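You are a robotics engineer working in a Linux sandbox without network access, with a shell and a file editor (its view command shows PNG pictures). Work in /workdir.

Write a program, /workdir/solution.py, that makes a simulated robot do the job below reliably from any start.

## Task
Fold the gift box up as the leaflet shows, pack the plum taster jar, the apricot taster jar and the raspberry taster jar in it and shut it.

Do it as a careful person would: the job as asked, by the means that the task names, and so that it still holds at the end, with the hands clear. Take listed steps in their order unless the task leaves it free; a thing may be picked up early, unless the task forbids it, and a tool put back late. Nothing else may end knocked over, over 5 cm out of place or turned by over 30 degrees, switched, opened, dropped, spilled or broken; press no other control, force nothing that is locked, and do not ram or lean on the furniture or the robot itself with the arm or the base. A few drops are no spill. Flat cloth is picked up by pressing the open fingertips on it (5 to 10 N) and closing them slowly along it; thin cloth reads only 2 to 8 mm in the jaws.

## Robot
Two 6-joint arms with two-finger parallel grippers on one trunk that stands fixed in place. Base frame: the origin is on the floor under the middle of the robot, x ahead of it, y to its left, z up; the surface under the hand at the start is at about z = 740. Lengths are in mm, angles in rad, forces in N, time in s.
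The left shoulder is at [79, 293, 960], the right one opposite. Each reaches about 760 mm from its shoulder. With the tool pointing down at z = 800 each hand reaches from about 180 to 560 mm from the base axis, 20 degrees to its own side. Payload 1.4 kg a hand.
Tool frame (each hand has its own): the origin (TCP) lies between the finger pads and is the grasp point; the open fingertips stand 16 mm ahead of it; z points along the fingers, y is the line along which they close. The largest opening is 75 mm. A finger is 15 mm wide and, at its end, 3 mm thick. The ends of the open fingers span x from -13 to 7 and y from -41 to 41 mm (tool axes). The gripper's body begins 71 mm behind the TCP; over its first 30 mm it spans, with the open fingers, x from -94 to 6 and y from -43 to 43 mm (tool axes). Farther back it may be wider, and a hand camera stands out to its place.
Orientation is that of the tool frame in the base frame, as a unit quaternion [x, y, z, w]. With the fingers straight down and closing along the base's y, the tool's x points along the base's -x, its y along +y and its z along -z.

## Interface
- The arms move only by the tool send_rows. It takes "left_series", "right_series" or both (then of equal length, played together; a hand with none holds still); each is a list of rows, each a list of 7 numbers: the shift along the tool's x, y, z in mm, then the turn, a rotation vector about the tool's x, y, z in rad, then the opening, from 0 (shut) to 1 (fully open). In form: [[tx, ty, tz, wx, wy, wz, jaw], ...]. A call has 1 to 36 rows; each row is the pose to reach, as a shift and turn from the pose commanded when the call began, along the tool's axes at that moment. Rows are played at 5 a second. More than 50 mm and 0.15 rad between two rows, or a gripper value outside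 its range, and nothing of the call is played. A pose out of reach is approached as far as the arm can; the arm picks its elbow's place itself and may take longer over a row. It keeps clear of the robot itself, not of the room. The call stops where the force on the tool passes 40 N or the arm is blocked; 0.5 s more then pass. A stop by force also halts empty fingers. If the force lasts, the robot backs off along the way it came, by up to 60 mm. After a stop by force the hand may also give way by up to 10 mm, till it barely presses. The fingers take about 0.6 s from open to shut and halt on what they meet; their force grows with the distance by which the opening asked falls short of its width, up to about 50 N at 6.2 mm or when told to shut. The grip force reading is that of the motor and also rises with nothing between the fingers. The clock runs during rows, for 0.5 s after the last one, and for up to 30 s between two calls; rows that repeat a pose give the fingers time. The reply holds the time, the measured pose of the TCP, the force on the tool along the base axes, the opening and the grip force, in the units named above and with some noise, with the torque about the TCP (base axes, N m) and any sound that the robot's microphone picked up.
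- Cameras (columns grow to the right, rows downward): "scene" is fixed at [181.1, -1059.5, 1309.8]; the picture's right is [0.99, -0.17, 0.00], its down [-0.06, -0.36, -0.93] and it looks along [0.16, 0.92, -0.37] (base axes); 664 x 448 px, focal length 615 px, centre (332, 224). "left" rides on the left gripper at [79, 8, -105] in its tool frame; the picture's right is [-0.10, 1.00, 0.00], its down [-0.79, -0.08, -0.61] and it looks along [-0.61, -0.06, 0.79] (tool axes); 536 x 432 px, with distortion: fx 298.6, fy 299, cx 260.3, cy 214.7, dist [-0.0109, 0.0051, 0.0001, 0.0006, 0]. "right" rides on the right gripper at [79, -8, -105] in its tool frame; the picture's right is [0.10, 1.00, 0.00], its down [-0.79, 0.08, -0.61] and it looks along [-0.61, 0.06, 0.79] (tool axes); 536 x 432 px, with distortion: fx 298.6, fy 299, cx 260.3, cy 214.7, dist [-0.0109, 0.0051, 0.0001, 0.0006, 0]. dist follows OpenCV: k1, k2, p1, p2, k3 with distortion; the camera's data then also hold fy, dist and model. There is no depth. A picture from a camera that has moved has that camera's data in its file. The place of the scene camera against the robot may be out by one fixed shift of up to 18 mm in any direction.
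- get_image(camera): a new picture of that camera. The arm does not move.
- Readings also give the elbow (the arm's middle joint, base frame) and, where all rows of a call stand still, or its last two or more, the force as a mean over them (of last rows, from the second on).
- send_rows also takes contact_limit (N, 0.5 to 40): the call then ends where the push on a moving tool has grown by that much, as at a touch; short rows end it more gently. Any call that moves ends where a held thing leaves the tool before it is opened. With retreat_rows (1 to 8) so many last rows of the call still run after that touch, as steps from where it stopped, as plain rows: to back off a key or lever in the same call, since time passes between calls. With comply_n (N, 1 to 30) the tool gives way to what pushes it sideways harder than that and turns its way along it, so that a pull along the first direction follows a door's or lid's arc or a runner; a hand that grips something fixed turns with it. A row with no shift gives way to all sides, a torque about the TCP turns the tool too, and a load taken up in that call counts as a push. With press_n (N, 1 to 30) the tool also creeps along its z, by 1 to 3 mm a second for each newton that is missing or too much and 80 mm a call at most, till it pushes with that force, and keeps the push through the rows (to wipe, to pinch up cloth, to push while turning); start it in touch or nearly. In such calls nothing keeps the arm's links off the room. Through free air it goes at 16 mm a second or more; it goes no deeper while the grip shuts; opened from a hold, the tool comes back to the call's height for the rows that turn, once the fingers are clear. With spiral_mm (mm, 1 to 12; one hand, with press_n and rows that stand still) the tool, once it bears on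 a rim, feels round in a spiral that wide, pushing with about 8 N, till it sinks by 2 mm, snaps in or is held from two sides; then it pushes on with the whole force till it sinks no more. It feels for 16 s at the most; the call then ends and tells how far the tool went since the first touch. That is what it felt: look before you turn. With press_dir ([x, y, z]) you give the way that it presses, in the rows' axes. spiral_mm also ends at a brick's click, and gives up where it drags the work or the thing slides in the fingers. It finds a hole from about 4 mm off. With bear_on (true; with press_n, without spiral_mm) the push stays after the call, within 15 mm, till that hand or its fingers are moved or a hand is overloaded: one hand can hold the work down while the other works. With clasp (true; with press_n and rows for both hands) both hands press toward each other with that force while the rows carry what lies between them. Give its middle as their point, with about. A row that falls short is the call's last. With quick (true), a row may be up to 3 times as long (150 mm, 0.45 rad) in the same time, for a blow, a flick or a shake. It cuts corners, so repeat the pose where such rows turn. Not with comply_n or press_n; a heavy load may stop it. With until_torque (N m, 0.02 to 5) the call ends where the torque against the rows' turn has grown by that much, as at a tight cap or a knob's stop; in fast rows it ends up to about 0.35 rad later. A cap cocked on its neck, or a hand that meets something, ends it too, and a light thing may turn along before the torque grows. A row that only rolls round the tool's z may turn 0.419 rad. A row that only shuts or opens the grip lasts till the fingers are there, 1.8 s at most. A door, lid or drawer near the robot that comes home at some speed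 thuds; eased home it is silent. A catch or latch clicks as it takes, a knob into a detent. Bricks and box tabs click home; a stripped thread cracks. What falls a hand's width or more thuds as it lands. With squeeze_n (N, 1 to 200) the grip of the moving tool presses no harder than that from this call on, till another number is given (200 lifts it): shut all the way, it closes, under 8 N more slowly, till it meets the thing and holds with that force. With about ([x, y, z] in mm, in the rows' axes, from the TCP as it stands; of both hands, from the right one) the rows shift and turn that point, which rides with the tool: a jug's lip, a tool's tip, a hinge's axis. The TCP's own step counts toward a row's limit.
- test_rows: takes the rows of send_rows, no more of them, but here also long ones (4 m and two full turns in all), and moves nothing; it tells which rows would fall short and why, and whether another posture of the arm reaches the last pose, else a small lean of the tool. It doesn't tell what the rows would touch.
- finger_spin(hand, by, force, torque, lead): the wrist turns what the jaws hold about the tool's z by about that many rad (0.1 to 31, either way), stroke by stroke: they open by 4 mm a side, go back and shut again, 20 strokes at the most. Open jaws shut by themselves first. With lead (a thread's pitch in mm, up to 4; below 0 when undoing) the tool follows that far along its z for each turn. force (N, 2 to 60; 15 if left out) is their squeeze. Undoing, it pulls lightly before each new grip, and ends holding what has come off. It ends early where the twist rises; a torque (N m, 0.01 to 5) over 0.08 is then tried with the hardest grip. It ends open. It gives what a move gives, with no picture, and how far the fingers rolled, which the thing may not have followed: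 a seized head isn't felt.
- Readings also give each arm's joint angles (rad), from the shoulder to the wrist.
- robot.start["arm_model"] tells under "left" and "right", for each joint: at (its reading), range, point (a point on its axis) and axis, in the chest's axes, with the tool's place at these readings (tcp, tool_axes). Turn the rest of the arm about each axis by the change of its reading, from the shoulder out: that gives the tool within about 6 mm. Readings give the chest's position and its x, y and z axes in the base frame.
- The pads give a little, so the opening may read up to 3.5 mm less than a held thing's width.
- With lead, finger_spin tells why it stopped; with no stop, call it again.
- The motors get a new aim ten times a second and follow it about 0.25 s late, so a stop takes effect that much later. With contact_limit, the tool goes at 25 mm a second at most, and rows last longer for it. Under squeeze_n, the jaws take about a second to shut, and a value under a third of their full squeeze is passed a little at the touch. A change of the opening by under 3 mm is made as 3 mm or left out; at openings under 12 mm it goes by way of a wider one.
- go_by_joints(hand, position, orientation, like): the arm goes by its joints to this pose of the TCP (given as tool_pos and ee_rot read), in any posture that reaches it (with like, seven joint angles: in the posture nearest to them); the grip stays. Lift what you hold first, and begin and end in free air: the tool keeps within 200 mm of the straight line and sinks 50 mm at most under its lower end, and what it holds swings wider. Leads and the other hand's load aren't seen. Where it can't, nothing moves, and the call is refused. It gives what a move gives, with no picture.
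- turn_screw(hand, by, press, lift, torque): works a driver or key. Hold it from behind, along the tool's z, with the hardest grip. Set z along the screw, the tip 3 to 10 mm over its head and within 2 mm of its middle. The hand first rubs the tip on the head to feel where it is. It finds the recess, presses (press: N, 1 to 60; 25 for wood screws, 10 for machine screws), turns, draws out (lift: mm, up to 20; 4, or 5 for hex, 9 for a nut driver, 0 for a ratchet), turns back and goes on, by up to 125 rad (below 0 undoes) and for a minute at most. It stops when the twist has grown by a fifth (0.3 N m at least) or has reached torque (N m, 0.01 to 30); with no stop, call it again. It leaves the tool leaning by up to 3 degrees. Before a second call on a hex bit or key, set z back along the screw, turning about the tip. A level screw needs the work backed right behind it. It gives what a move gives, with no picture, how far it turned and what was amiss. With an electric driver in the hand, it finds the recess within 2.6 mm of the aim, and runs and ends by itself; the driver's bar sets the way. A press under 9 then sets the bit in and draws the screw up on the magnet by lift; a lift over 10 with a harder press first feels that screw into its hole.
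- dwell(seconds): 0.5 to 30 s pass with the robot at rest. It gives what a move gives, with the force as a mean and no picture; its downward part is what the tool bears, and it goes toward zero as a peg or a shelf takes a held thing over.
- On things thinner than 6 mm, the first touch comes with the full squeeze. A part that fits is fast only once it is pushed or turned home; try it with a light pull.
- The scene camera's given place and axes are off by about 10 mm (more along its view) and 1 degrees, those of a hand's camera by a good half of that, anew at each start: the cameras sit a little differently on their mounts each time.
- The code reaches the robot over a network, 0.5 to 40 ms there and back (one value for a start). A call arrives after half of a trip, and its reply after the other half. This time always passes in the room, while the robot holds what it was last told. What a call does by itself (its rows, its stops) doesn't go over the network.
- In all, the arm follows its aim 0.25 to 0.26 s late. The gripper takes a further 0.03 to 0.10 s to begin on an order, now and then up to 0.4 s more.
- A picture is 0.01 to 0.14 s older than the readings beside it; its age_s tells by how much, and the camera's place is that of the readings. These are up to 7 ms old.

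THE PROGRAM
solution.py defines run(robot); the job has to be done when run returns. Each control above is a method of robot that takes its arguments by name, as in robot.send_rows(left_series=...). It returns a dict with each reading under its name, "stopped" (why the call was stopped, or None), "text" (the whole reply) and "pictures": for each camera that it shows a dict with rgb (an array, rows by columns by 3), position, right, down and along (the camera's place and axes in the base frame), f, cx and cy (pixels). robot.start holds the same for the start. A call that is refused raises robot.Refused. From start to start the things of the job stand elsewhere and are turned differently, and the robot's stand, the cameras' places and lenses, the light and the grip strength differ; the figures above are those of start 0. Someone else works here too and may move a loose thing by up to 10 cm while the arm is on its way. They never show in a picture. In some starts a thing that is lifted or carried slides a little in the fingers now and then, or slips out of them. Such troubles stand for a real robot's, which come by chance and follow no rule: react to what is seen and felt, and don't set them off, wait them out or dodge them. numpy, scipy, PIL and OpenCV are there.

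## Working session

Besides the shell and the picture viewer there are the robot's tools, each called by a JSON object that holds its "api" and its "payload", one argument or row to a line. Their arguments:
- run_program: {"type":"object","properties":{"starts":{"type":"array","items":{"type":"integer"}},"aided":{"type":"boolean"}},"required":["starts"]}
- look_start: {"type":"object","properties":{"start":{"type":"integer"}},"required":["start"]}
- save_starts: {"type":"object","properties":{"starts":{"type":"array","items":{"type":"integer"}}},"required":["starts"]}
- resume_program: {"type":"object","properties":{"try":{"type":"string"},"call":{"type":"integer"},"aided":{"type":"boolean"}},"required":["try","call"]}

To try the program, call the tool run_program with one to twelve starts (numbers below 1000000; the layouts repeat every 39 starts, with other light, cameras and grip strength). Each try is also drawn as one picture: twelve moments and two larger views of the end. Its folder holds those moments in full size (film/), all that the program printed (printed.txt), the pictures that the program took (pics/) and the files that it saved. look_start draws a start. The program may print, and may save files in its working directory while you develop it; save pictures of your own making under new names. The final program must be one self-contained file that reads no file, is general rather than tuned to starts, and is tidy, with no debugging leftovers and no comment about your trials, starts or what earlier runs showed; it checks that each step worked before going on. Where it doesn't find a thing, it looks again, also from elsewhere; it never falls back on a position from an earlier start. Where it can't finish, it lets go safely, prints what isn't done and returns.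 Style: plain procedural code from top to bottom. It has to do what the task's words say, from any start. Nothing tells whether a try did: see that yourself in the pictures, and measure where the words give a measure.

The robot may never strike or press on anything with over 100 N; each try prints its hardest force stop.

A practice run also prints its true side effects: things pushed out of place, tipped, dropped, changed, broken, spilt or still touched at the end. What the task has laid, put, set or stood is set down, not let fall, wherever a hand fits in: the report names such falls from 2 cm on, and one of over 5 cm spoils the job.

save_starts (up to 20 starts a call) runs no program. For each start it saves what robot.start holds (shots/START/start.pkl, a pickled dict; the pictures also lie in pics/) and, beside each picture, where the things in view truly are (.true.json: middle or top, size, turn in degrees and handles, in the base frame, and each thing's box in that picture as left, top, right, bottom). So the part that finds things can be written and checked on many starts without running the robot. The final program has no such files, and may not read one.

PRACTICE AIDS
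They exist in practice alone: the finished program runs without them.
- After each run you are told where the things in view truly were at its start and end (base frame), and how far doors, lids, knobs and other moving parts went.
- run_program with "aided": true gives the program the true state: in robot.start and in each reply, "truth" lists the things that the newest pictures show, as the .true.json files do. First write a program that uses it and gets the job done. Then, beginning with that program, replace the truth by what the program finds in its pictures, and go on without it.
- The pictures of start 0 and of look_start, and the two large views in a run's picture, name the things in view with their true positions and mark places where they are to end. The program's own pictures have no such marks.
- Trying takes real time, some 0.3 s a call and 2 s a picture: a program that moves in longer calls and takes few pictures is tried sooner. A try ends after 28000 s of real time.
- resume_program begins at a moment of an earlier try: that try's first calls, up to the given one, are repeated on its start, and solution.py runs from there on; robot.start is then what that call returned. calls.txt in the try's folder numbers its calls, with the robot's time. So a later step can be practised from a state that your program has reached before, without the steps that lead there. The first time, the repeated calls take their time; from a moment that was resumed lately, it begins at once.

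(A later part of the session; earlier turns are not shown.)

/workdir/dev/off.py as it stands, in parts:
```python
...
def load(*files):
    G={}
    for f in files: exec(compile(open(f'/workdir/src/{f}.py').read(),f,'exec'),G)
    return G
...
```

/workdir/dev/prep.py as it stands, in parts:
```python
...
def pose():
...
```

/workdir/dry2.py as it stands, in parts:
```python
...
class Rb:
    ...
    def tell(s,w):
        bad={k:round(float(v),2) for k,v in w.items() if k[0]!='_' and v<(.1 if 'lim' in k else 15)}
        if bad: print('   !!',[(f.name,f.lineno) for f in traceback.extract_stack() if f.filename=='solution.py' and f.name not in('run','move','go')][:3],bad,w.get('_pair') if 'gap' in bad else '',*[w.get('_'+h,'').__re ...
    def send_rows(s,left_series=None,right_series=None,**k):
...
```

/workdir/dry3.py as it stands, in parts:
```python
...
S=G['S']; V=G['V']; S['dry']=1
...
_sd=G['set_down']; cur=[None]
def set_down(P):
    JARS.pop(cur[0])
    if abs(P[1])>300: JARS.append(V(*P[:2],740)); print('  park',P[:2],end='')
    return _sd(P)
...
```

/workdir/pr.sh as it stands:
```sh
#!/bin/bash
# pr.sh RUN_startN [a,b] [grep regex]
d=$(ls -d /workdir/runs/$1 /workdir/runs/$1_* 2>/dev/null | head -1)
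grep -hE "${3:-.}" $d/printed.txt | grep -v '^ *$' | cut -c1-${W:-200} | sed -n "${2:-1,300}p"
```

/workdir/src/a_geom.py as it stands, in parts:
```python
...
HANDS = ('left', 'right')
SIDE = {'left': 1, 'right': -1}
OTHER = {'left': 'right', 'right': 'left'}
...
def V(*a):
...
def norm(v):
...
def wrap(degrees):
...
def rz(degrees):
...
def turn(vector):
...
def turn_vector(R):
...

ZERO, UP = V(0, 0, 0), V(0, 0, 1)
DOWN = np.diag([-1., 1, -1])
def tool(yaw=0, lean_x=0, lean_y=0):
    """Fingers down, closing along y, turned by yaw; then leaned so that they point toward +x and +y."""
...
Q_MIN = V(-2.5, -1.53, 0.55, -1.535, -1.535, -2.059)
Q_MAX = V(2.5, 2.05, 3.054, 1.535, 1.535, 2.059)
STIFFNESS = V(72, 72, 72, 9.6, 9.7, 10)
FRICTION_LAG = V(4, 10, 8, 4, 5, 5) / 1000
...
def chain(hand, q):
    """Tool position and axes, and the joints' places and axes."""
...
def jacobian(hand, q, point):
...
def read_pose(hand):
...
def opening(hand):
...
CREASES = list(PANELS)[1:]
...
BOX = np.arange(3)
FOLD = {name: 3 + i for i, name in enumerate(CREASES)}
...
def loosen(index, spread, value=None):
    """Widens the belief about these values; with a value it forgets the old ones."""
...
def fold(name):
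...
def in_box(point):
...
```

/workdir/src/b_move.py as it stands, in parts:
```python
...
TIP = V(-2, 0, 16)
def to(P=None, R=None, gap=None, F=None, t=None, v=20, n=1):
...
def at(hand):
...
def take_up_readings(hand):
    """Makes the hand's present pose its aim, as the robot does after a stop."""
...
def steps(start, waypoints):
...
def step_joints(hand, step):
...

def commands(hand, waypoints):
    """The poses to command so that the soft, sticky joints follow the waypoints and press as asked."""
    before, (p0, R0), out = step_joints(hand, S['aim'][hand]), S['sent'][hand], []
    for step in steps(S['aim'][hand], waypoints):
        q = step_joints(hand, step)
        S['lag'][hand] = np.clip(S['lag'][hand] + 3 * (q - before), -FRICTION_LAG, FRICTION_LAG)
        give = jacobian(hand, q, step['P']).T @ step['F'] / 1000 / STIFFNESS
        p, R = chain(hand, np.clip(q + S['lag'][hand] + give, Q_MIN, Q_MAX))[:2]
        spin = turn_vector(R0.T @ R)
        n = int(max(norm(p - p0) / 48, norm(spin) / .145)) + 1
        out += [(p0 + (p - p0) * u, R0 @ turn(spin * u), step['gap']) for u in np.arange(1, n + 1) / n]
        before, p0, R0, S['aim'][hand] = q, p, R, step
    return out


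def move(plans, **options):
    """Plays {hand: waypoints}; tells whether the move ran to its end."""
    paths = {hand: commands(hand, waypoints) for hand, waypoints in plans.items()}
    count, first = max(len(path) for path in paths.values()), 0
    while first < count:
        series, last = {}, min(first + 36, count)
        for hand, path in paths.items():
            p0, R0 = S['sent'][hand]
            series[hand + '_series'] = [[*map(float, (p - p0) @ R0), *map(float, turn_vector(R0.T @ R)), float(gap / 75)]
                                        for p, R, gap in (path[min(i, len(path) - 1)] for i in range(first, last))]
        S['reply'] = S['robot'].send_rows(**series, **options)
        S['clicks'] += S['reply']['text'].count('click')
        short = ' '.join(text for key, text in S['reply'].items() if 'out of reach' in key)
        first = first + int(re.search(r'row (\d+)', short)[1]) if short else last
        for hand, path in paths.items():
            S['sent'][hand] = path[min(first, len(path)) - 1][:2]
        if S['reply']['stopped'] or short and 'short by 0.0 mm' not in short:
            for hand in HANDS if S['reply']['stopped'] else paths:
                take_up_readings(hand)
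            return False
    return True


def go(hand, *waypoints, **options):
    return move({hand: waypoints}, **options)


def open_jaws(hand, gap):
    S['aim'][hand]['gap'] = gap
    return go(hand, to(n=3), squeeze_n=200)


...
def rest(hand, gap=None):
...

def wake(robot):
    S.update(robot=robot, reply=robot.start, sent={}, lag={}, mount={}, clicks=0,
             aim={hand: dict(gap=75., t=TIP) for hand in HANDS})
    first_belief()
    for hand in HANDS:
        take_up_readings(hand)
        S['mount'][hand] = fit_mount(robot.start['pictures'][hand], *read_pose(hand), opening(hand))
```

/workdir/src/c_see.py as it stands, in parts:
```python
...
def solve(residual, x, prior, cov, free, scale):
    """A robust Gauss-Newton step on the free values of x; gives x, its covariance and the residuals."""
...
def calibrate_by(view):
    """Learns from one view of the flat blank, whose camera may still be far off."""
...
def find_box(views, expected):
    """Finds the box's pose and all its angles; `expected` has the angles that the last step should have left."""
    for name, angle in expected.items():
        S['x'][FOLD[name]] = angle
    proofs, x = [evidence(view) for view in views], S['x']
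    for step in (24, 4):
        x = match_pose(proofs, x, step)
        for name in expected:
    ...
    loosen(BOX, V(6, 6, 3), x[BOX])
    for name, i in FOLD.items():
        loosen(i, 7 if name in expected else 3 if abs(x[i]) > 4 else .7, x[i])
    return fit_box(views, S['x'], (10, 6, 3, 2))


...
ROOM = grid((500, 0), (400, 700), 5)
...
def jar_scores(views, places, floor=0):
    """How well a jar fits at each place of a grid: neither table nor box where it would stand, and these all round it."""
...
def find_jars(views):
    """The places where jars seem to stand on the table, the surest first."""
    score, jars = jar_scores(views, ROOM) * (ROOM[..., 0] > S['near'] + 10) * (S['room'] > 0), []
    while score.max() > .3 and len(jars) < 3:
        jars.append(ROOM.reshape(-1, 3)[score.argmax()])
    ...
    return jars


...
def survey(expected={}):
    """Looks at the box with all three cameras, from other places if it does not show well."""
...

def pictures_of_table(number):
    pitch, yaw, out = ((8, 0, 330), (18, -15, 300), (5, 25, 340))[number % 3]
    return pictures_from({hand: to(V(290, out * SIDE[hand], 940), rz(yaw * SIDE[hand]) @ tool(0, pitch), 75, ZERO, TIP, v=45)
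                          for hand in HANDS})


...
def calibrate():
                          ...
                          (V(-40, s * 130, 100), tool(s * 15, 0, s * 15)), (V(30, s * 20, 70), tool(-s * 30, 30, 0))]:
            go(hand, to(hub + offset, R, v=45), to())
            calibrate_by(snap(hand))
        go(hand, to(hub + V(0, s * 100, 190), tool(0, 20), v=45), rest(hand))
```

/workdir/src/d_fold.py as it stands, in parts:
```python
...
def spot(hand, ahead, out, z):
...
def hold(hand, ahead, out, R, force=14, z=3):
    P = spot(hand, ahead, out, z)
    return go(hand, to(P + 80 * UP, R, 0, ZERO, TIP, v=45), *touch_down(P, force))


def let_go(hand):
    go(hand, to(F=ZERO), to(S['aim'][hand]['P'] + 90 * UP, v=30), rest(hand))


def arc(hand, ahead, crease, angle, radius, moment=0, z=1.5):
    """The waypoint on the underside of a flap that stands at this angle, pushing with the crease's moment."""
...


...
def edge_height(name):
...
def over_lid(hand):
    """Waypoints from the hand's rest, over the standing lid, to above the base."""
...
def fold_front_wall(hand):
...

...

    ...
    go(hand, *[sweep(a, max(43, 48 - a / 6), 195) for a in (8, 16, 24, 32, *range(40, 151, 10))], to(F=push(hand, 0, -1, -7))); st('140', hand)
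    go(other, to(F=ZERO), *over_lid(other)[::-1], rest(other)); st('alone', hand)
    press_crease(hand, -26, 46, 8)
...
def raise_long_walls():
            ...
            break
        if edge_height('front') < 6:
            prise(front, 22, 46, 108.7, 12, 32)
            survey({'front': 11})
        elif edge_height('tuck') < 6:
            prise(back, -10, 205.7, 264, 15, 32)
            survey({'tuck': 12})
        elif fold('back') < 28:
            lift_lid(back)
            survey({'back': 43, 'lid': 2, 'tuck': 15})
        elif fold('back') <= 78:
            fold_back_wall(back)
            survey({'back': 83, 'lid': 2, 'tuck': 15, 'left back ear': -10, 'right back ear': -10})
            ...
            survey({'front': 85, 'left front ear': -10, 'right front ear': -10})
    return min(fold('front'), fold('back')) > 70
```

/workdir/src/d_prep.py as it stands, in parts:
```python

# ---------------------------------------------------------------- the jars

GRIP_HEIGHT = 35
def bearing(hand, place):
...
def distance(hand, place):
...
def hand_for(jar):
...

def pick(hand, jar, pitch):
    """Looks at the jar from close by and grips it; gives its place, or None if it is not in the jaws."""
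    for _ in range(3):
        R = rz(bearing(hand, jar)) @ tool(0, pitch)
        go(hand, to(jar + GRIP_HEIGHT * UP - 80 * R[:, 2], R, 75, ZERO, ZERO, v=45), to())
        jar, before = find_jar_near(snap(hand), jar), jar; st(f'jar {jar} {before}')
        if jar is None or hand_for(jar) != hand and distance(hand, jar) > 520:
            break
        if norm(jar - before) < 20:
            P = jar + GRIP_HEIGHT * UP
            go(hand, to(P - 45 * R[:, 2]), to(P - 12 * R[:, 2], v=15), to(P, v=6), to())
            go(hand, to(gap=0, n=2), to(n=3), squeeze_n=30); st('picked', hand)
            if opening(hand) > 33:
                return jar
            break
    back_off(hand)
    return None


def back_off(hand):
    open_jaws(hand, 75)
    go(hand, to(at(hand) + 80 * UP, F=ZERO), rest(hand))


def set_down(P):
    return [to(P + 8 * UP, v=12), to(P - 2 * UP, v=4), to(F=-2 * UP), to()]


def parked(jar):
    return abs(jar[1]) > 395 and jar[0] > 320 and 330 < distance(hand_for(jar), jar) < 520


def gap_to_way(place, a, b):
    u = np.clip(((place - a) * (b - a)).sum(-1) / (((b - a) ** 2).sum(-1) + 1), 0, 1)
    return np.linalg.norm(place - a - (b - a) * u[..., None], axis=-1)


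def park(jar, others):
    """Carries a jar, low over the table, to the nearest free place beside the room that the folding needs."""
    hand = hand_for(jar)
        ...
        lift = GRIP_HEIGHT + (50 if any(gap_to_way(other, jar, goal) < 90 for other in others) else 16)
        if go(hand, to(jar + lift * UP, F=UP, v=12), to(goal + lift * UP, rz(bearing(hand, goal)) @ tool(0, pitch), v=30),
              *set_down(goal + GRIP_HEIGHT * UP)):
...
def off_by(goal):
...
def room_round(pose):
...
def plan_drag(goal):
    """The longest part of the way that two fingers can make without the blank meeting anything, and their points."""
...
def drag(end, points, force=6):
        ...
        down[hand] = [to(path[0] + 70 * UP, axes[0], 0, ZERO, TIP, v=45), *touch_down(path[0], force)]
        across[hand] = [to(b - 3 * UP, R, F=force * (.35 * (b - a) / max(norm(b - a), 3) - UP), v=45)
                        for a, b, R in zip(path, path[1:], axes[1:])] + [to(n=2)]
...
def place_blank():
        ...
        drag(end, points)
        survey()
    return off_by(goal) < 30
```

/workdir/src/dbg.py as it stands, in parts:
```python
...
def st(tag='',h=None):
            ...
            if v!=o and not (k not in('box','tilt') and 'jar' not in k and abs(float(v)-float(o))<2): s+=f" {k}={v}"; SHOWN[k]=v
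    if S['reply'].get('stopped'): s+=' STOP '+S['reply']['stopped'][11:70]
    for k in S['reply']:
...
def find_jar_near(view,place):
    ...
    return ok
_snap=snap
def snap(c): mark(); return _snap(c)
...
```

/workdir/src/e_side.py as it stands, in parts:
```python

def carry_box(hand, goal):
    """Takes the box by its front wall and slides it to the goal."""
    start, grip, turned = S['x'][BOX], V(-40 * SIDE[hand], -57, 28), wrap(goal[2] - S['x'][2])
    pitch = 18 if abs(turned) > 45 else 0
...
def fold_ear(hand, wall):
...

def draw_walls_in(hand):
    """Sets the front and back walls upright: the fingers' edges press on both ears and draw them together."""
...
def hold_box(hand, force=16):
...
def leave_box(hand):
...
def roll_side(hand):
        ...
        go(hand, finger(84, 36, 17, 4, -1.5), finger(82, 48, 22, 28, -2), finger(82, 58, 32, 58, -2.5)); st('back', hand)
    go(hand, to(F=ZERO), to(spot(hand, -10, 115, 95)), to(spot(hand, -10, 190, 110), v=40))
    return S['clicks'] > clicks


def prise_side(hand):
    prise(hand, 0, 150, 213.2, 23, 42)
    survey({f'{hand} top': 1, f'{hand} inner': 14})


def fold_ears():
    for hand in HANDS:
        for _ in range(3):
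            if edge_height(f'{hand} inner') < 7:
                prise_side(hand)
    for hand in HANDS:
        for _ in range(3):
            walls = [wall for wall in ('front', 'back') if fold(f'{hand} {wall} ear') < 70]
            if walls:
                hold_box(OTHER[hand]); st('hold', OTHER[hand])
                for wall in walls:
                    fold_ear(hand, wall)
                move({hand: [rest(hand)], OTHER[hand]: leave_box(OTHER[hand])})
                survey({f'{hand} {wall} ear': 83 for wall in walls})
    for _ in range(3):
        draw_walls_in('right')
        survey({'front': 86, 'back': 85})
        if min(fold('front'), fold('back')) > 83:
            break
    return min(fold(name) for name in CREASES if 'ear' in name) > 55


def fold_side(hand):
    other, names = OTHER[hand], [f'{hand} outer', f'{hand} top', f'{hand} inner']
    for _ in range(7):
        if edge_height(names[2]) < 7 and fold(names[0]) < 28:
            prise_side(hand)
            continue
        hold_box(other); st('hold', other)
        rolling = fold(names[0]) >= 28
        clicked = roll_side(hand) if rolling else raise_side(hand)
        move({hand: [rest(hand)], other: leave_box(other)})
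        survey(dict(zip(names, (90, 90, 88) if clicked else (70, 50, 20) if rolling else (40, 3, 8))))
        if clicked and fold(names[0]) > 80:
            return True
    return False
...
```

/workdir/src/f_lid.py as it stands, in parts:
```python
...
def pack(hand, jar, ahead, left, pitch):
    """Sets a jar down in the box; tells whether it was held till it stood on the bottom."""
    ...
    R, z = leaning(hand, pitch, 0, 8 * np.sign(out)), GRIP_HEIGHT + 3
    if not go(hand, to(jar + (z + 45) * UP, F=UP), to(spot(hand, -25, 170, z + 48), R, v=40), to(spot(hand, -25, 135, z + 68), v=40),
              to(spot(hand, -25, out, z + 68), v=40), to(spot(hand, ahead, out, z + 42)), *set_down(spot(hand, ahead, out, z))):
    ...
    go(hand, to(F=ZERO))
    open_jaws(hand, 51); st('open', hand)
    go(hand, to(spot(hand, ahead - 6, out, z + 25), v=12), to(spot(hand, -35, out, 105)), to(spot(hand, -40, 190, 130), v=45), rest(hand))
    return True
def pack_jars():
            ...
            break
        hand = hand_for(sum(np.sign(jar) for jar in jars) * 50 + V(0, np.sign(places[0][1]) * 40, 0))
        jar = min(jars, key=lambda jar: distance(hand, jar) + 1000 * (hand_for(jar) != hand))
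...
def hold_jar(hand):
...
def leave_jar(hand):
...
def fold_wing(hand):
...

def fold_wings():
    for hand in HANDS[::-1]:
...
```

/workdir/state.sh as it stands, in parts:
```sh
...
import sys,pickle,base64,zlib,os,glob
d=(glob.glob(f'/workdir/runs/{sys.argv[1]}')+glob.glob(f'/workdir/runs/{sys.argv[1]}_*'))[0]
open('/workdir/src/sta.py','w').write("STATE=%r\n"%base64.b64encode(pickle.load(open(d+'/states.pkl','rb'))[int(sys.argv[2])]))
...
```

```bash
cd /workdir; grep -h "STOP" runs/05[3-8]*/printed.txt | sed 's/.*STOP//' | sort | uniq -c | sort -rn | head; grep -h -i "stop" runs/058_start2/calls.txt runs/058_start22/calls.txt runs/057*/calls.txt | cut -c1-250 | head -12; ./pr.sh 058_start2 60,400 | grep -v "seen 5" | cut -c1-150 | tail -75
```

```text
      4  stopped in row 6 (right hand): the held thing left the tool;
      2  stopped in row 7 (right hand): the held thing left the tool;
      2  stopped in row 4 (right hand): the held thing left the tool;
      2  stopped in row 1 (right hand): the held thing left the tool;
      2  row 2 (right hand): the force on the tool passed its limit 
#243 ear l tip[-60 46 19] err[-2 4 1] op0 box=[422 -32 -90] back=75 lfe=86 lbe=166
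#249 seen 884 de[1.2 -4.3 0.2] lfe-6 | lbe=86
#251 hold l tip[-47 -14 2] err[-2 -6 2] op0
#252 ear r tip[60 -48 17] err[2 -6 0] op0 box=[422 -33 -90] front=79 rfe=167
#254 ear r tip[62 45 20] err[3 1 1] op0 back=73 rfe=86 rbe=160
#260 seen 837 de[0.6 -3 0.2] lfe-6 rfe-10 GROSS | box=[423 -33 -90] rbe=82
#263 in r tip[99 -2 46] err[0 -2 1] op30 box=[423 -32 -90] front=92 back=88 lid=-1 tuck=14 rfe=93 rbe=84
#265 in r tip[98 -5 49] err[-1 -5 4] op30 box=[431 -30 -89] back=84 rfe=87 rbe=82
#271 seen 885 de[1 -3.2 0.2] | front=87
#274 in r tip[98 -5 49] err[-1 -5 4] op30 box=[439 -27 -88] front=93 rfe=89
#276 in r tip[98 -4 49] err[-1 -4 4] op30 box=[447 -24 -88] rfe=87
#282 seen 876 de[1.7 -3.1 -0 ] | front=87
#285 in r tip[97 -3 49] err[-2 -3 4] op30 box=[455 -21 -87] front=93 rfe=89
#287 in r tip[97 -5 49] err[-2 -5 4] op30 box=[463 -18 -87] rfe=87
#293 seen 853 de[1.3 -4 -0.1] li-3 | front=87
#294 === fold_sides t=562 real=1200
#295 hold l tip[-47 -14 2] err[-2 -6 2] op0
#296 under r tip[199 0 1] err[3 0 -1] op40
#297 97 r tip[97 -3 92] err[-3 -3 -2] op40 back=82 rbe=87 ro=80 rt=8 ri=25
#303 seen 730 de[1.3 -4.3 -0.1] li-3 ri-5 | rbe=82 ro=37 rt=1 ri=16
#305 hold l tip[-46 -14 1] err[-1 -6 1] op0 box=[463 -19 -87]
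#307 ridge r tip[84 -13 47] err[1 -11 -6] op34 rfe=109 rbe=98 ro=91 rt=78 ri=33
#308 c r tip[82 -5 22] err[0 -3 0] op18 rfe=89 rbe=91 rt=83 ri=83
#309 pinch 20.8 r tip[96 -4 37] err[1 -2 1] op9 rt=67 ri=113
#310 slid r tip[97 -13 24] err[2 -17 -9] op9 back=85 rt=80 ri=100 SOUND click, click
#312 open r tip[94 -2 33] err[-1 0 5] op15 box=[464 -19 -87] back=88
#313 back r tip[84 -2 54] err[2 0 -4] op32 rt=78
#314 ridge r tip[85 -7 43] err[2 -5 -10] op34 rt=94 ri=86
#322 hold r tip[40 -4 1] err[-5 4 1] op0 back=86 lid=-6
#323 under l tip[-201 2 3] err[-5 2 2] op40
#324 97 l tip[-96 -2 95] err[4 -2 2] op40 lo=81 lt=8 li=24
#332 hold r tip[41 -2 1] err[-4 6 1] op0
#334 ridge l tip[-85 -8 44] err[-2 -6 -9] op35 lfe=90 lbe=90 lo=90 lt=99 li=26
#335 c l tip[-80 -6 22] err[2 -4 0] op23 lt=97 li=62
#336 pinch 19.7 l tip[-96 -4 37] err[-1 -2 1] op9 lt=72 li=108
#337 slid l tip[-101 -12 23] err[-6 -16 -10] op9 front=89 lt=82 li=98 SOUND click, click
#339 open l tip[-93 -1 31] err[2 1 3] op15
#340 back l tip[-84 -5 55] err[-2 -3 -3] op33 li=96
#341 ridge l tip[-87 -9 44] err[-4 -7 -9] op34 lt=95 li=86
#348 === pack_jars t=689 real=1481
#352 jars [470 -425]e7 [390 420]e5
#356 jars [390 420]e5 [470 -425]e7 [500 420]e7
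#359 jar [387 420 740] [390 420 740]
#361 picked l tip[-446 -55 34] err[0 3 -1] op42 ajar=[385 421 759]
#362 down l tip[1 16 38] err[1 -1 2] op42 back=89 ajar=[476 -21 762]
#364 open l tip[0 17 39] err[0 0 3] op51 ajar=[477 -21 761]
#374 jars [485 -25]e11 [470 -425]e7
#377 jar [475 -430 740] [470 -425 740]
#379 picked r tip[408 -10 36] err[1 0 1] op42 rjar=[474 -421 759]
#380 down r tip[-39 -22 40] err[-1 0 4] op42 rjar=[439 18 763]t4
#382 open r tip[-39 -21 41] err[-1 1 5] op51 ajar=[477 -21 761] rjar=[439 16 761]
#392 jars [485 -30]e12
#395 jar [451 20 740] [485 -30 740] box=[469 -19 -84] lid=-3 ajar=[482 -20 761] rjar=[443 15 761]
#397 jar [492 -21 740] [451 20 740] box=[470 -19 -84] ajar=[483 -20 761]
#399 jar [454 21 740] [492 -21 740] box=[473 -20 -82] tuck=17 ajar=[486 -21 761] rjar=[445 13 761]
#410 jars [500 -30]e14
#413 jar [462 20 740] [500 -30 740] box=[480 -21 -79] lid=-3 ajar=[493 -21 761] rjar=[450 10 761]
#415 jar [502 -22 740] [462 20 740]
#421 seen 612 de[1.4 -3.5 -0.1] lt-4 rbe-5 rt-21 ri+9 |
#426 jars [505 -30]e15
#429 jar [463 20 740] [505 -30 740] box=[482 -21 -78] ajar=[495 -21 761] rjar=[452 9 761]
#431 jar [506 -22 740] [463 20 740] box=[483 -21 -77] lid=-1 ajar=[496 -21 761]
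#437 seen 607 de[0.9 -3.6 -0.8] lt-4 rbe-5 rt-22 ri+10 |
#442 jars [505 -30]e13
#445 jar [463 20 740] [505 -30 740]
#447 jar [506 -21 740] [463 20 740] rjar=[453 9 761]
#453 seen 612 de[1.7 -3.6 -0.4] lt-4 rbe-5 rt-23 ri+11 |
#458 jars [510 -30]e17
#461 jar [468 20 740] [510 -30 740] box=[486 -21 -75] lid=-3 ajar=[499 -20 761] rjar=[455 8 761]
#463 jar [511 -21 740] [468 20 740] box=[487 -21 -75] lid=-1 ajar=[500 -20 761]
#469 seen 611 de[1 -3.4 -0.5] lt-4 rfe-9 rbe-5 rt-23 ri+12 |
#474 jars [510 -25]e11
#477 jar [507 -31 740] [510 -25 740] box=[512 -51 -88] tuck=21 ajar=[523 -49 761] rjar=[485 -12 761]
Not done: packing the jars, folding the lid's wings, shutting the lid
#484 end real=1776
```

```bash
cd /workdir; mkdir -p bak; cp -r src bak/src058; python3 - <<'E'
import re
def sub(f,a,b,n=1):
    s=open(f'src/{f}.py').read(); assert s.count(a)>=1,(f,a); open(f'src/{f}.py','w').write(s.replace(a,b) if n==0 else s.replace(a,b,n))
def cut(f,a,b,new):
    s=open(f'src/{f}.py').read(); i=s.index(a); j=s.index(b,i) if b else len(s); open(f'src/{f}.py','w').write(s[:i]+new+s[j:])
cut('b_move','def commands(','def open_jaws','''def commands(hand, waypoints):
    """The poses to command so that the soft, sticky joints follow the waypoints and press as asked."""
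    before, out = step_joints(hand, S['aim'][hand]), []
    for step in steps(S['aim'][hand], waypoints):
        q = step_joints(hand, step)
        S['lag'][hand] = np.clip(S['lag'][hand] + 3 * (q - before), -FRICTION_LAG, FRICTION_LAG)
        give = jacobian(hand, q, step['P']).T @ step['F'] / 1000 / STIFFNESS
        out.append((*chain(hand, np.clip(q + S['lag'][hand] + give, Q_MIN, Q_MAX))[:2], step['gap']))
        before, S['aim'][hand] = q, step
    return out


def bridged(hand, poses):
    """The poses with as many between them as the limit on a row's length asks."""
    (p0, R0), out = S['sent'][hand], []
    for p, R, gap in poses:
        spin = turn_vector(R0.T @ R)
        n = int(max(norm(p - p0) / 48, norm(spin) / .145)) + 1
        out += [(p0 + (p - p0) * u, R0 @ turn(spin * u), gap) for u in np.arange(1, n + 1) / n]
        p0, R0 = p, R
    return out


def move(plans, carrying=False, **options):
    """Plays {hand: waypoints}; tells whether the move ran to its end."""
    paths = {hand: bridged(hand, commands(hand, waypoints)) for hand, waypoints in plans.items()}
    while paths:
        count, series = min(36, max(map(len, paths.values()))), {}
        for hand, path in paths.items():
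            p0, R0 = S['sent'][hand]
            series[hand + '_series'] = [[*map(float, (p - p0) @ R0), *map(float, turn_vector(R0.T @ R)), float(gap / 75)]
                                        for p, R, gap in (path + path[-1:] * count)[:count]]
        S['reply'] = S['robot'].send_rows(**series, **options)
        S['clicks'] += S['reply']['text'].count('click')
        stop = S['reply']['stopped'] or ''
        short = ' '.join(text for key, text in S['reply'].items() if 'out of reach' in key)
        row = re.search(r'row (\\d+)', stop or short)
        count = int(row[1]) if row else count
        for hand, path in paths.items():
            S['sent'][hand] = path[:count][-1][:2]
        paths = {hand: path[count:] for hand, path in paths.items() if path[count:]}
        if 'held thing left' in stop and not carrying:
            for hand in HANDS:
                poses = paths.get(hand, [(*S['sent'][hand], S['aim'][hand]['gap'])])
                S['sent'][hand] = read_pose(hand)
                paths[hand] = bridged(hand, poses)
        elif stop or short and 'short by 0.0 mm' not in short:
            for hand in HANDS if stop else plans:
                take_up_readings(hand)
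            return False
    return True


class Halted(Exception):
    """A move that the following ones depend on has ended early."""


def go(hand, *waypoints, **options):
    if not move({hand: waypoints}, **options):
        raise Halted


def missing_force(hand):
    """The level force that it would take to bring the hand from where it is held back to its aim."""
    J = jacobian(hand, step_joints(hand, S['aim'][hand]), S['aim'][hand]['P'])
    return 1000 * np.linalg.solve(J / STIFFNESS @ J.T, (S['aim'][hand]['P'] - at(hand)) * LEVEL) * LEVEL


''')
sub('a_geom',"ZERO, UP = V(0, 0, 0), V(0, 0, 1)","ZERO, UP, LEVEL = V(0, 0, 0), V(0, 0, 1), V(1, 1, 0)")
sub('b_move',"    return go(hand, to(n=3), squeeze_n=200)","    move({hand: [to(n=3)]}, squeeze_n=200)")
sub('b_move',"clicks=0,","clicks=0, latched={},")
sub('b_move',"def wake(robot):",'''def withdraw():
    """Lets go and brings both hands out of the box's way, first along their fingers, then up."""
    move({hand: [to(F=ZERO)] for hand in HANDS})
    for hand in sorted(HANDS, key=lambda hand: -at(hand)[2]):
        if 3 < opening(hand) < 65:
            open_jaws(hand, opening(hand) + 10)
        P = S['aim'][hand]['P'] - 60 * S['aim'][hand]['R'][:, 2]
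        if norm(P - rest(hand)['P']) > 80:
            move({hand: [to(P), to(P * LEVEL + 970 * UP, tool(0, 25), t=TIP, v=30)]})
        move({hand: [to(V(330, 280 * SIDE[hand], 970), tool(0, 20), v=45), rest(hand)]})


def wake(robot):''')
# seeing
sub('c_see',"""    for name, i in FOLD.items():
        loosen(i, 7 if name in expected else 3 if abs(x[i]) > 4 else .7, x[i])
""","""    for name, i in FOLD.items():
        loosen(i, 7 if name in expected else 3 if abs(x[i]) > 4 and name not in S['latched'] else .7, S['latched'].get(name, x[i]))
""")
sub('c_see',"""    score, jars = jar_scores(views, ROOM) * (ROOM[..., 0] > S['near'] + 10) * (S['room'] > 0), []
""","""    outside = (np.abs(in_box(ROOM)) > V(120, 76, 1)).any(2)
    score, jars = jar_scores(views, ROOM) * (ROOM[..., 0] > S['near'] + 10) * (S['room'] > 0) * outside, []
""")
sub('c_see',"""    pitch, yaw, out = ((8, 0, 330), (18, -15, 300), (5, 25, 340))[number % 3]""","""    pitch, yaw, out = ((25, 0, 330), (8, -15, 330), (15, 25, 300))[number % 3]""")
sub('c_see',"to(V(290, out * SIDE[hand], 940)","to(V(290 + pitch, out * SIDE[hand], 940 + pitch)")
sub('c_see',"def pictures_of_table(",'''def attempt(action, *args, expect={}):
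    """Does one thing to the box, withdraws if a move of it is stopped, and looks at what has come of it."""
    try:
        action(*args)
    except Halted:
        withdraw()
    return survey(expect() if callable(expect) else expect)


def pictures_of_table(''')
sub('c_see',"""            go(hand, to(hub + offset, R, v=45), to())
            calibrate_by(snap(hand))
        go(hand, to(hub + V(0, s * 100, 190), tool(0, 20), v=45), rest(hand))""","""            move({hand: [to(hub + offset, R, v=45), to()]})
            calibrate_by(snap(hand))
        move({hand: [to(hub + V(0, s * 100, 190), tool(0, 20), v=45), rest(hand)]})""")
# jars
cut('d_prep','def pick(','def set_down','''def pick(hand, jar, pitch):
    """Looks at the jar from close by and grips it; gives its place, or None if it is not in the jaws."""
    for _ in range(3):
        R = rz(bearing(hand, jar)) @ tool(0, pitch)
        move({hand: [to(jar + GRIP_HEIGHT * UP - 80 * R[:, 2], R, 75, ZERO, ZERO, v=45), to()]})
        jar, before = find_jar_near(snap(hand), jar), jar; st(f'jar {jar} {before}')
        if jar is None or hand_for(jar) != hand and distance(hand, jar) > 520:
            break
        if norm(jar - before) < 20:
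            P = jar + GRIP_HEIGHT * UP
            if move({hand: [to(P - 45 * R[:, 2]), to(P - 12 * R[:, 2], v=15), to(P, v=6), to()]}):
                move({hand: [to(gap=0, n=2), to(n=3)]}, squeeze_n=30); st('picked', hand)
                if holding(hand):
                    return jar
            break
    back_off(hand)
    return None


def holding(hand):
    return 33 < opening(hand) < 50


def back_off(hand):
    open_jaws(hand, 75)
    move({hand: [to(at(hand) + 80 * UP, F=ZERO), rest(hand)]})


def carry(hand, jar, way):
    """Carries the jar along the way; where that is stopped, it puts the jar back. Tells whether it has arrived."""
    R = S['aim'][hand]['R']
    arrived = move({hand: way}, carrying=True) and holding(hand); st('carried', hand)
    if not arrived and holding(hand):
        move({hand: [to(at(hand) * LEVEL + 850 * UP), to(jar + 110 * UP, R), *set_down(jar + GRIP_HEIGHT * UP)]}, carrying=True)
    move({hand: [to(F=ZERO)]})
    return arrived


''')
cut('d_prep',"        if go(hand, to(jar + lift","        back_off(hand)\n\n\ndef clear","""        carry(hand, jar, [to(jar + lift * UP, F=UP, v=12), to(goal + lift * UP, rz(bearing(hand, goal)) @ tool(0, pitch), v=30),
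                          *set_down(goal + GRIP_HEIGHT * UP)])
""")
cut('d_prep',"        across[hand] = ",None,'''        across[hand] = [to(b - 3 * UP, R, F=force * (.5 * (b - a) / max(norm(b - a), 3) - UP), v=45)
                        for a, b, R in zip(path, path[1:], axes[1:])] + [to(n=2)]
        up[hand] = [to(F=ZERO, n=2), to(path[-1] + 70 * UP), rest(hand)]
    if move(down) and move(across):
        for _ in range(3):
            st('dragged', 'left'); st('dragged', 'right')
            if max(norm((S['aim'][hand]['P'] - at(hand)) * LEVEL) for hand in HANDS) < 4:
                break
            move({hand: [to(F=S['aim'][hand]['F'] + np.clip(missing_force(hand), -3, 3), n=3), to()] for hand in HANDS})
    move(up)
    S['x'][BOX] = end


def working_pose():
    """In front of the robot with the lid to one side, so that the hands can work on both long walls."""
    best = max(390, S['near'] + 80)
    return min((V(x, -55 * s, 90 - 90 * s) for s in (1, -1) for x in np.arange(best, 355, -5)),
               key=lambda pose: abs(wrap(pose[2] - S['x'][2])) + best - pose[0] + 30 * max(0, 16 - room_round(pose)))


def place_blank():
    goal = working_pose(); st(f'goal {goal}')
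    for tolerance in (14, 14, 14, 18, 22, 26, 30, 30):
        end, points = plan_drag(goal); st(f'drag {end} {points is not None and points[:, :2].ravel()}')
        if off_by(goal) < tolerance and S['x'][0] > 353 or end is None:
            break
        attempt(drag, end, points)
    return off_by(goal) < 35
''')
# folding
sub('d_fold',"    return go(hand, to(P + 80 * UP, R, 0, ZERO, TIP, v=45)","    go(hand, to(P + 80 * UP, R, 0, ZERO, TIP, v=45)")
cut('d_fold',"def let_go(","def arc(","")
cut('d_fold',"        if edge_height('front') < 6:","    return min(fold('front')","""        if edge_height('front') < 6:
            attempt(prise, front, 22, 46, 108.7, 12, 32, expect={'front': 11})
        elif edge_height('tuck') < 6 and fold('back') < 28:
            attempt(prise, back, -10, 205.7, 264, 15, 32, expect={'tuck': 12})
        elif fold('back') < 28:
            attempt(lift_lid, back, expect={'back': 43, 'lid': 2, 'tuck': 15})
        elif fold('back') <= 78:
            attempt(fold_back_wall, back, expect={'back': 83, 'lid': 2, 'tuck': 15, 'left back ear': -10, 'right back ear': -10})
        else:
            attempt(fold_front_wall, front, expect={'front': 85, 'left front ear': -10, 'right front ear': -10})
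""")
sub('d_fold',"""    go(other, to(F=ZERO), *over_lid(other)[::-1], rest(other))""","""    go(other, to(F=ZERO), *over_lid(other)[::-1], rest(other))""")
sub('e_side',"""        carry_box(hand, goal)
        survey()
""","""        attempt(carry_box, hand, goal)
""")
cut('e_side',"def prise_side(",None,'''def prise_side(hand):
    attempt(prise, hand, 0, 150, 213.2, 23, 42, expect={f'{hand} top': 1, f'{hand} inner': 14})


def with_box_held(hand, action, *args):
    hold_box(OTHER[hand]); st('hold', OTHER[hand])
    action(hand, *args)
    move({hand: [rest(hand)], OTHER[hand]: leave_box(OTHER[hand])})


def fold_ears():
    for hand in HANDS:
        for _ in range(3):
            if edge_height(f'{hand} inner') < 7:
                prise_side(hand)
    for hand in HANDS:
        for _ in range(3):
            walls = [wall for wall in ('front', 'back') if fold(f'{hand} {wall} ear') < 65]
            if walls:
                attempt(with_box_held, hand, fold_side_ears, walls, expect={f'{hand} {wall} ear': 83 for wall in walls})
    for least in (90, 79, 76):
        if min(fold('front'), fold('back')) < least:
            attempt(draw_walls_in, 'right', expect={'front': 86, 'back': 85})
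    return min(fold(name) for name in CREASES if 'ear' in name) > 55


def fold_side(hand):
    names = [f'{hand} outer', f'{hand} top', f'{hand} inner']
    for _ in range(7):
        clicks = S['clicks']
        if fold(names[0]) >= 28:
            attempt(with_box_held, hand, roll_side, expect=lambda: dict(zip(names, (90, 90, 88) if S['clicks'] > clicks else (70, 50, 20))))
        elif edge_height(names[2]) >= 7:
            attempt(with_box_held, hand, raise_side, expect=dict(zip(names, (40, 3, 8))))
        else:
            prise_side(hand)
        if S['clicks'] > clicks and fold(names[0]) > 80:
            S['latched'].update({names[1]: 93, names[2]: 87, f'{hand} front ear': 90, f'{hand} back ear': 90})
            return True
    return False


def fold_sides():
    return fold_side('right') and fold_side('left')
''')
sub('e_side',"def draw_walls_in(",'''def fold_side_ears(hand, walls):
    for wall in walls:
        fold_ear(hand, wall)


def draw_walls_in(''')
sub('e_side',"""to(spot(hand, -10, 190, 110), v=40))
    return S['clicks'] > clicks
""","""to(spot(hand, -10, 190, 110), v=40))
""")
cut('f_lid',"    if not go(hand, to(jar + (z + 45)","    open_jaws(hand, 51)","""    if not carry(hand, jar, [to(jar + (z + 45) * UP, F=UP), to(spot(hand, -25, 170, z + 48), R, v=40), to(spot(hand, -25, 135, z + 68), v=40),
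                             to(spot(hand, -25, out, z + 68), v=40), to(spot(hand, ahead, out, z + 42)), *set_down(spot(hand, ahead, out, z))]):
        back_off(hand)
        return False
""")
sub('f_lid',"""    go(hand, to(spot(hand, ahead - 6, out, z + 25), v=12), to(spot(hand, -35, out, 105)), to(spot(hand, -40, 190, 130), v=45), rest(hand))""",
"""    move({hand: [to(spot(hand, ahead - 6, out, z + 25), v=12), to(spot(hand, -35, out, 105)), to(spot(hand, -40, 190, 130), v=45), rest(hand)]})""")
cut('f_lid',"        hand = hand_for(sum(","        survey()\n    return not places","""        hands = [hand_for(jar) for jar in jars]
        hand = max(HANDS, key=hands.count)
        jar = min(jars, key=lambda jar: distance(hand, jar) + 1000 * (hand_for(jar) != hand))
        place = min(places, key=lambda place: (place[0] < 0, -place[1] * SIDE[hand]))
        if pack(hand, jar, *place):
            places.remove(place)
""")
cut('f_lid',"def fold_wings(","# ----------------------------------------------------------------"+" the job",'''def fold_wing_held(hand):
    hold_jar(OTHER[hand]); st('hold', OTHER[hand])
    fold_wing(hand)
    move({hand: [rest(hand)], OTHER[hand]: leave_jar(OTHER[hand])})


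def fold_wings():
    for hand in HANDS[::-1]:
        for least in (80, 76, 72):
            if fold(f'{hand} wing') < least:
                attempt(fold_wing_held, hand, expect={f'{hand} wing': 89, 'lid': 0, 'tuck': 15})
    return min(fold('left wing'), fold('right wing')) > 68


def shut_box():
    for _ in range(3):
        if fold('tuck') < 28:
            attempt(crease_tuck, 'right', expect={'lid': 0, 'tuck': 40})
    attempt(shut_lid, 'right', expect={'lid': 90, 'tuck': 88})
    return fold('lid') > 82 and fold('tuck') > 75


''')
E
./mk2 dbg && for s in 22 11 2; do python3 dry3.py $s 2>&1 | cut -c1-170 | tail -32; done
```

```text
=== find_everything
=== clear_the_room
  park [390. 420.]  park [500. 420.]=== place_blank
goal [365. -55.   0.]
drag [298.2 -31.1 -60.5] [-115.   80.   70.   80.]
drag [365. -55.   0.] [  0. 235. 115. -30.]
drag [356. -55.   0.] [ 60. 235.  70. -80.]
=== raise_long_walls
   !! [('job', 1460), ('raise_long_walls', 1150), ('attempt', 760)] {'gap': -1.62} (12, 21)
=== turn_box
=== fold_ears
=== fold_sides
=== pack_jars
Not done: packing the jars, folding the lid's wings, shutting the lid
time 631 calls 239
=== find_everything
=== clear_the_room
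  park [370. 465.]  park [ 390. -420.]  park [475. 420.]=== place_blank
goal [375.  55. 180.]
drag [369.4  48.6 150.8] [ 115.  -80. -150.    0.]
drag [375.  55. 180.] [  0. -80. -60. 180.]
drag [366.  55. 180.] [-70. -80. -60. 235.]
=== raise_long_walls
   !! [('job', 1460), ('raise_long_walls', 1150), ('attempt', 760)] {'gap': 12.59} (20, 12)
=== turn_box
=== fold_ears
=== fold_sides
=== pack_jars
Not done: packing the jars, folding the lid's wings, shutting the lid
time 584 calls 214
=== find_everything
   !! [('job', 1460), ('swing', 372), ('f', 1481)] {'right lim': 0.08}  array([ 0.5,  0.2,  1.4,  1.5,  0. , -0.5])
=== clear_the_room
  park [ 475. -420.]  park [490. 420.]  park [380. 445.]=== place_blank
goal [390. -55.   0.]
drag [390. -55.   0.] [-60. 130.  70. -80.]
drag [381. -55.   0.] [ 60. 235.  70. -80.]
=== raise_long_walls
   !! [('job', 1460), ('raise_long_walls', 1150), ('attempt', 760)] {'gap': -1.96} (12, 21)
=== turn_box
=== fold_ears
=== fold_sides
=== pack_jars
Not done: packing the jars, folding the lid's wings, shutting the lid
time 626 calls 238
```

```bash
cd /workdir; sed -i "s/not in('run','move','go')\]\[:3\]/not in('run','move','go','f','attempt','job')][-2:]/" dry2.py; sed -i "s/^_op=G.*/G['holding']=lambda h:True/" dry3.py; python3 - <<'E'
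s=open('src/d_prep.py').read()
a="""        end, points = plan_drag(goal); st(f'drag {end} {points is not None and points[:, :2].ravel()}')
        if off_by(goal) < tolerance and S['x'][0] > 353 or end is None:
            break
"""
b="""        if off_by(goal) < tolerance and S['x'][0] > 353:
            break
        end, points = plan_drag(goal); st(f'drag {end} {points is not None and points[:, :2].ravel()}')
        if end is None:
            break
"""
assert a in s; open('src/d_prep.py','w').write(s.replace(a,b))
E
./mk2 dbg && for s in 2; do python3 dry3.py $s 2>&1 | cut -c1-170 | tail -32; done; grep -n "sweep(a, max(43" solution.py; cat dev/clr.py | head -40; ls dev
```

```text
=== find_everything
   !! [('swing', 372)] {'right lim': 0.08}  array([ 0.5,  0.2,  1.4,  1.5,  0. , -0.5])
=== clear_the_room
  park [ 475. -420.]  park [490. 420.]  park [380. 445.]=== place_blank
goal [390. -55.   0.]
drag [390. -55.   0.] [-60. 130.  70. -80.]
=== raise_long_walls
   !! [('raise_long_walls', 1152), ('fold_front_wall', 1127)] {'gap': -1.96} (12, 21)
=== turn_box
=== fold_ears
=== fold_sides
=== pack_jars
=== fold_wings
=== shut_box
   !! [('shut_box', 1446), ('shut_lid', 1411)] {'right lim': -0.0}  array([0.4, 1.1, 0.6, 1.5, 0.6, 1.1])
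The box is folded, packed and shut.
time 728 calls 268
1126:    go(hand, *[sweep(a, max(43, 48 - a / 6), 195) for a in (8, 16, 24, 32, *range(40, 151, 10))], to(F=push(hand, 0, -1, -7))); st('140', hand)
"""gripper vs box clearance. needs G (solution globals)"""
import numpy as np,cv2
def _cloud():
    F=[];Fp=[]
    for z in list(np.arange(16.6,-20,-3))+list(np.arange(-24,-72,-6)):
        th=np.interp(-z,[-16.6,-13,-2,9.5,30,50,71],[3.4,5.6,7.7,10,19.1,27.5,27.5]); xs=np.interp(-z,[-16.6,-13,20.5,71],[-1,-6.2,-31.7,-70]); xe=np.interp(-z,[-16.6,-10],[4,7])
        for x in np.linspace(xs,xe,max(2,int((xe-xs)/5)+1)):
            for t in (0,th*np.interp(x,[xs,xe-8],[.35,1]) if xe-8>xs else th): F.append((x,t,z)); Fp.append('tip' if z>0 else 'fing')
    B=[];Bp=[]
    for x in np.linspace(-94,6,13):
        for y in np.linspace(-43,43,11):
            for z in (-71,-86,-101): B.append((x,y,z)); Bp.append('body')
    for z in np.arange(-110,-230,-12):
        for a in np.arange(0,6.28,.35): B.append((-44+34*np.cos(a),34*np.sin(a),z)); Bp.append('wrist')
    for x in np.arange(10,70,8): B.append((x,0,-110)); Bp.append('cam')
    for x in (-15,0,15):
        for y in (-20,0,20):
            for z in (-15,0,13): B.append((82+x,y,-110+z)); Bp.append('cam')
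    return np.array(F),np.array(B),np.array([p+'+' for p in Fp]+[p+'-' for p in Fp]+Bp)
_F,_B,PARTS=_cloud()
_M=np.array([(x,r*np.cos(a),4+r*1.15*np.sin(a)) for x in np.arange(38,101,10) for r in (15,32) for a in np.arange(0,6.28,.35)]+[(x,y,z) for x in (-35,-15,0,15,35) for y in (-38,0,38) for z in (20,40,60,80,100)])
PARTS=np.r_[PARTS,['motor']*len(_M)]
HAND=['left']
def cloud(p,R,gap):
    h=HAND[0]; q=G['joints_for'](h,p,R); d=np.degrees(q); R4=G['rz'](d[0])@G['ry'](d[1]+d[2]+d[3]-180)
    a=_F+[0,gap/2,0]; return np.vstack([np.vstack([a,a*[1,-1,1],_B])@R.T+p,_M@R4.T+p+R@[-44,0,-166.3]])
_SD={}
for _n,_o in G['OUTLINES'].items():
    _m=np.zeros((1200,1200),np.uint8); cv2.fillPoly(_m,[np.round(_o[:,:2]+600).astype(np.int32)],1); _SD[_n]=cv2.distanceTransform(1-_m,cv2.DIST_L2,5)
def clear(P,R,gap,t,ang=None,lim=4):
    """{panel:(distance,part)} in base frame w/ current belief"""
    x=G['S']['x']; a=x[G['FOLDS']].copy()
    for k,v in (ang or {}).items():
        for i,n in enumerate(G['CREASES']):
            if n==k or n.split(' ',1)[-1]==k: a[i]=v
    c=G['in_box'](cloud(P-R@t,R,gap)); out={}
    for n,(M,s) in G['folded'](a).items():
        q=(c-s)@M; i=np.clip(np.round(q[:,:2]+600).astype(int),0,1199); e=_SD[n][i[:,1],i[:,0]]
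        d=np.hypot(e,q[:,2]-1.5)-1.5; k=d.argmin()
        if d[k]<lim: out[n]=(round(float(d[k]),1),str(PARTS[k]))
a1.py
a2.py
a3.py
a4.py
a5.py
arm.py
base.py
c_see_old.py
cams0.pkl
cfit.py
cfit2.py
clr.py
col.py
coll.pkl
ctl.py
e1.py
e10.py
e11.py
e12.py
e13.py
e14.py
e15.py
e2.py
e3.py
e4.py
e5.py
e6.py
e7.py
e8.py
geo.py
ident_fit.pkl
kin.py
lib0.py
o1.py
off.py
old7
opt.py
prep.py
shots.pkl
spheres.pkl
tips.py
tips2.py
truepose.json
vis.py
vis0.py
```

```bash
cd /workdir; for a in "360 -55 0" "375 -55 0" "390 -55 0" "410 -55 0" "390 -45 0" "390 -65 0" "390 55 180" "390 -55 5" "390 -55 -5"; do echo "== $a: $(python3 dry3.py 22 -A $a 2>&1 | grep '!!' | grep -v calibrate| cut -c1-170 | sed 's/.*(.\(.*\)., \([0-9]*\))\]/\1 \2/' | tr '\n' ' ')"; done; python3 - <<'E'
import pickle,numpy as np
a,b,X=pickle.load(open('dev/spheres.pkl','rb'))
for i in range(len(a)): print(i,a[i],b[i],np.round(X[i]))
E
```

```text
== 360 -55 0: fold_front_wall 1127 {'gap': -1.54} (12, 21) 
== 375 -55 0: fold_front_wall 1127 {'gap': -1.77} (12, 21) 
== 390 -55 0: fold_front_wall 1127 {'gap': -1.96} (12, 21) 
== 410 -55 0: fold_front_wall 1117 {'left lim': 0.0}  array([-0.7,  1.3,  0.6,  1.3,  0. ,  0.7]) fold_front_wall 1127 {'gap': -2.16} (12, 21) 
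== 390 -45 0: fold_front_wall 1127 {'gap': -0.7} (12, 21) 
== 390 -65 0: fold_front_wall 1127 {'gap': -3.05} (12, 21) 
== 390 55 180: fold_front_wall 1127 {'gap': 12.91} (20, 12) 
== 390 -55 5: fold_front_wall 1127 {'gap': -3.19} (12, 21) 
== 390 -55 -5: fold_front_wall 1127 {'gap': -0.28} (12, 21) 
0 0 0 [ 1. -5.  3. 47.]
1 0 0 [-93.  12.  10.  52.]
2 0 0 [-234.  -18.   -6.   71.]
3 1 0 [10.  3. -6. 34.]
4 1 0 [66. -2. 18. 32.]
5 1 0 [70. -3. -9. 29.]
6 1 0 [ 0.  5. 52. 51.]
7 2 0 [ -7. -26. -35.   6.]
8 2 0 [  7.  -5. -64.   7.]
9 3 0 [-98.  -8. -94.   6.]
10 3 0 [-86. -57. -63.  11.]
11 3 0 [ 19.  55. -74.  17.]
12 3 0 [  3. -54. -61.  12.]
13 3 0 [-43.  59. -82.   9.]
14 3 0 [-49. -71. -61.   1.]
15 3 0 [  99.    2. -115.    4.]
16 3 0 [  74.    3. -122.   13.]
17 3 1 [13. 11. 13.  8.]
18 3 -1 [ 4. 40.  4.  9.]
19 3 1 [-15. -18. -32.   6.]
20 3 -1 [-16. -26. -35.   2.]
21 3 1 [-27.  14. -18.  11.]
22 3 -1 [-39.  -6. -17.   4.]
23 3 1 [-94.  19. -58.   7.]
24 3 -1 [-104.  -19.  -58.    2.]
```

```bash
cd /workdir; python3 - <<'E'
s=open('src/dbg.py').read()
s=s.replace("_snap=snap","""_att=attempt
def attempt(action,*args,**k):
    st('> '+' '.join(a.__name__ if callable(a) else a[0] if isinstance(a,str) else '' for a in (action,*args)).replace('with_box_held ','')); return _att(action,*args,**k)
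_wd=withdraw
def withdraw(): st('HALT'); _wd()
_snap=snap""")
s=s.replace("S['reply']['stopped'][11:70]","S['reply']['stopped'][11:80]")
open('src/dbg.py','w').write(s)
E
cat > sm.py <<'E'
"""sm.py RUN [-v]: short per-start summary"""
import sys,glob,re
for d in sorted(glob.glob(f'/workdir/runs/{sys.argv[1]}_*')+glob.glob(f'/workdir/runs/{sys.argv[1]}'),key=lambda d:int(d.split('start')[-1])):
    L=[l.rstrip() for l in open(d+'/printed.txt') if l.strip()]; out=[]; state={}; odd=[]; last=''
    for l in L:
        for k,v in re.findall(r'(\w+)=(\[[^\]]*\](?:t\d+)?|-?[\d.]+)',l): state[k]=v
        m=re.match(r'#(\d+) (.*)',l)
        if not m: odd.append(l[:150]); continue
        n,t=m.groups()
        if t[:3]=='===': out.append(f"|{t.split()[1][:9]}#{n}")
        elif t[:1]=='>': out.append(''.join(w[:1]+''.join(p[0] for p in w.split('_')[1:]) for w in re.sub(r' \w+=.*| STOP.*| SHORT.*| SOUND.*','',t[2:]).split()))
        elif t[:6]=='picked': out.append('P'+t[7]+('' if re.search(r'op4\d',t) else '!'))
        elif t[:4]=='HALT': out.append('HALT')
        if t.strip()[:1]=='!': odd.append(f"#{n} "+re.sub(r'.*(STOP|SHORT)',r'\1',t)[:110])
        elif 'GROSS' in t and '-v' in sys.argv: odd.append(f"#{n} "+t.split('|')[0][:100])
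        if 'SOUND' in t and 'click' not in t and t.split('SOUND')[1]!=last: odd.append(f"#{n} SOUND"+t.split('SOUND')[1][:60]); last=t.split('SOUND')[1]
    print('==',d.split('/')[-1],' '.join(out))
    for o in odd[:8]+odd[8:][-2:]: print('    ',o)
    print('     end',' '.join(f"{k}={v}" for k,v in state.items() if k in('t','real','box','front','back','lid','tuck','lo','ro','lw','rw','pjar','ajar','rjar') or k=='tilt' and v!='0'))
E
./mk2 dbg; python3 dry3.py 19 2>&1 | cut -c1-170 | tail -22; python3 sm.py 058
```

```text
=== find_everything
=== clear_the_room
  park [440. 420.]  park [ 530. -420.]  park [510. 505.]=== place_blank
goal [410.  55. 180.]
drag [ 423.   101.2 -142. ] [-115.  -80.  115.   30.]
drag [ 410.   55. -180.] [-115.  -80.    0.   80.]
=== raise_long_walls
   !! [('raise_long_walls', 1152), ('fold_front_wall', 1117)] {'right lim': 0.0}  array([ 0.7,  1.3,  0.6,  1.3, -0. , -0.7])
   !! [('raise_long_walls', 1152), ('fold_front_wall', 1127)] {'gap': 13.41} (20, 12)
=== turn_box
=== fold_ears
=== fold_sides
=== pack_jars
=== fold_wings
=== shut_box
   !! [('shut_box', 1446), ('shut_lid', 1411)] {'right lim': 0.0}  array([0.4, 1.1, 0.6, 1.5, 0.6, 1.1])
The box is folded, packed and shut.
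time 729 calls 266
== 058_start2 |find_ever#0 |clear_the#10 Pr Pl Pl |place_bla#62 |raise_lon#126 |turn_box#206 |fold_ears#215 |fold_side#294 |pack_jars#348 Pl Pr
     Not done: packing the jars, folding the lid's wings, shutting the lid
     end t=689 real=1776 box=[512 -51 -88] pjar=[494 424 758] ajar=[523 -49 761] rjar=[485 -12 761] front=89 tuck=21 back=89 lid=-1 ro=91 lo=90
== 058_start22 |find_ever#0 |clear_the#10 Pl Pl |place_bla#49 |raise_lon#113
     #152 STOP row 2 (right hand): the force on the tool passed its limit
     #195 SHORT left row 9 (row 9: the arm would meet the robot's body; short by 9.0 mm and 0.0 rad)
     #196 SHORT left row 1 (row 1: the arm would meet the robot's body; short by 15.0 mm and 0.035 ra
     #198 SHORT left row 7 (row 7: the arm would meet the robot's body; short by 4.0 mm and 0.017 rad
     #207 SHORT left row 9 (row 9: the arm would meet the robot's body; short by 9.0 mm and 0.0 rad)
     #208 SHORT left row 1 (row 1: the arm would meet the robot's body; short by 16.0 mm and 0.035 ra
     #210 SHORT left row 7 (row 7: the arm would meet the robot's body; short by 4.0 mm and 0.017 rad
     #219 SHORT left row 9 (row 9: the arm would meet the robot's body; short by 8.0 mm and 0.0 rad)
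     #270 SHORT left row 7 (row 7: the arm would meet the robot's body; short by 4.0 mm and 0.017 rad
     Not done: raising the front and back walls, turning the box, folding the ears in, rolling the side walls over, packing the jars, folding the lid's win
     end t=171 real=1099 box=[330 46 -174] pjar=[388 422 758] ajar=[501 421 758] rjar=[386 -404 758] front=13 tuck=16 back=86 lid=1
```

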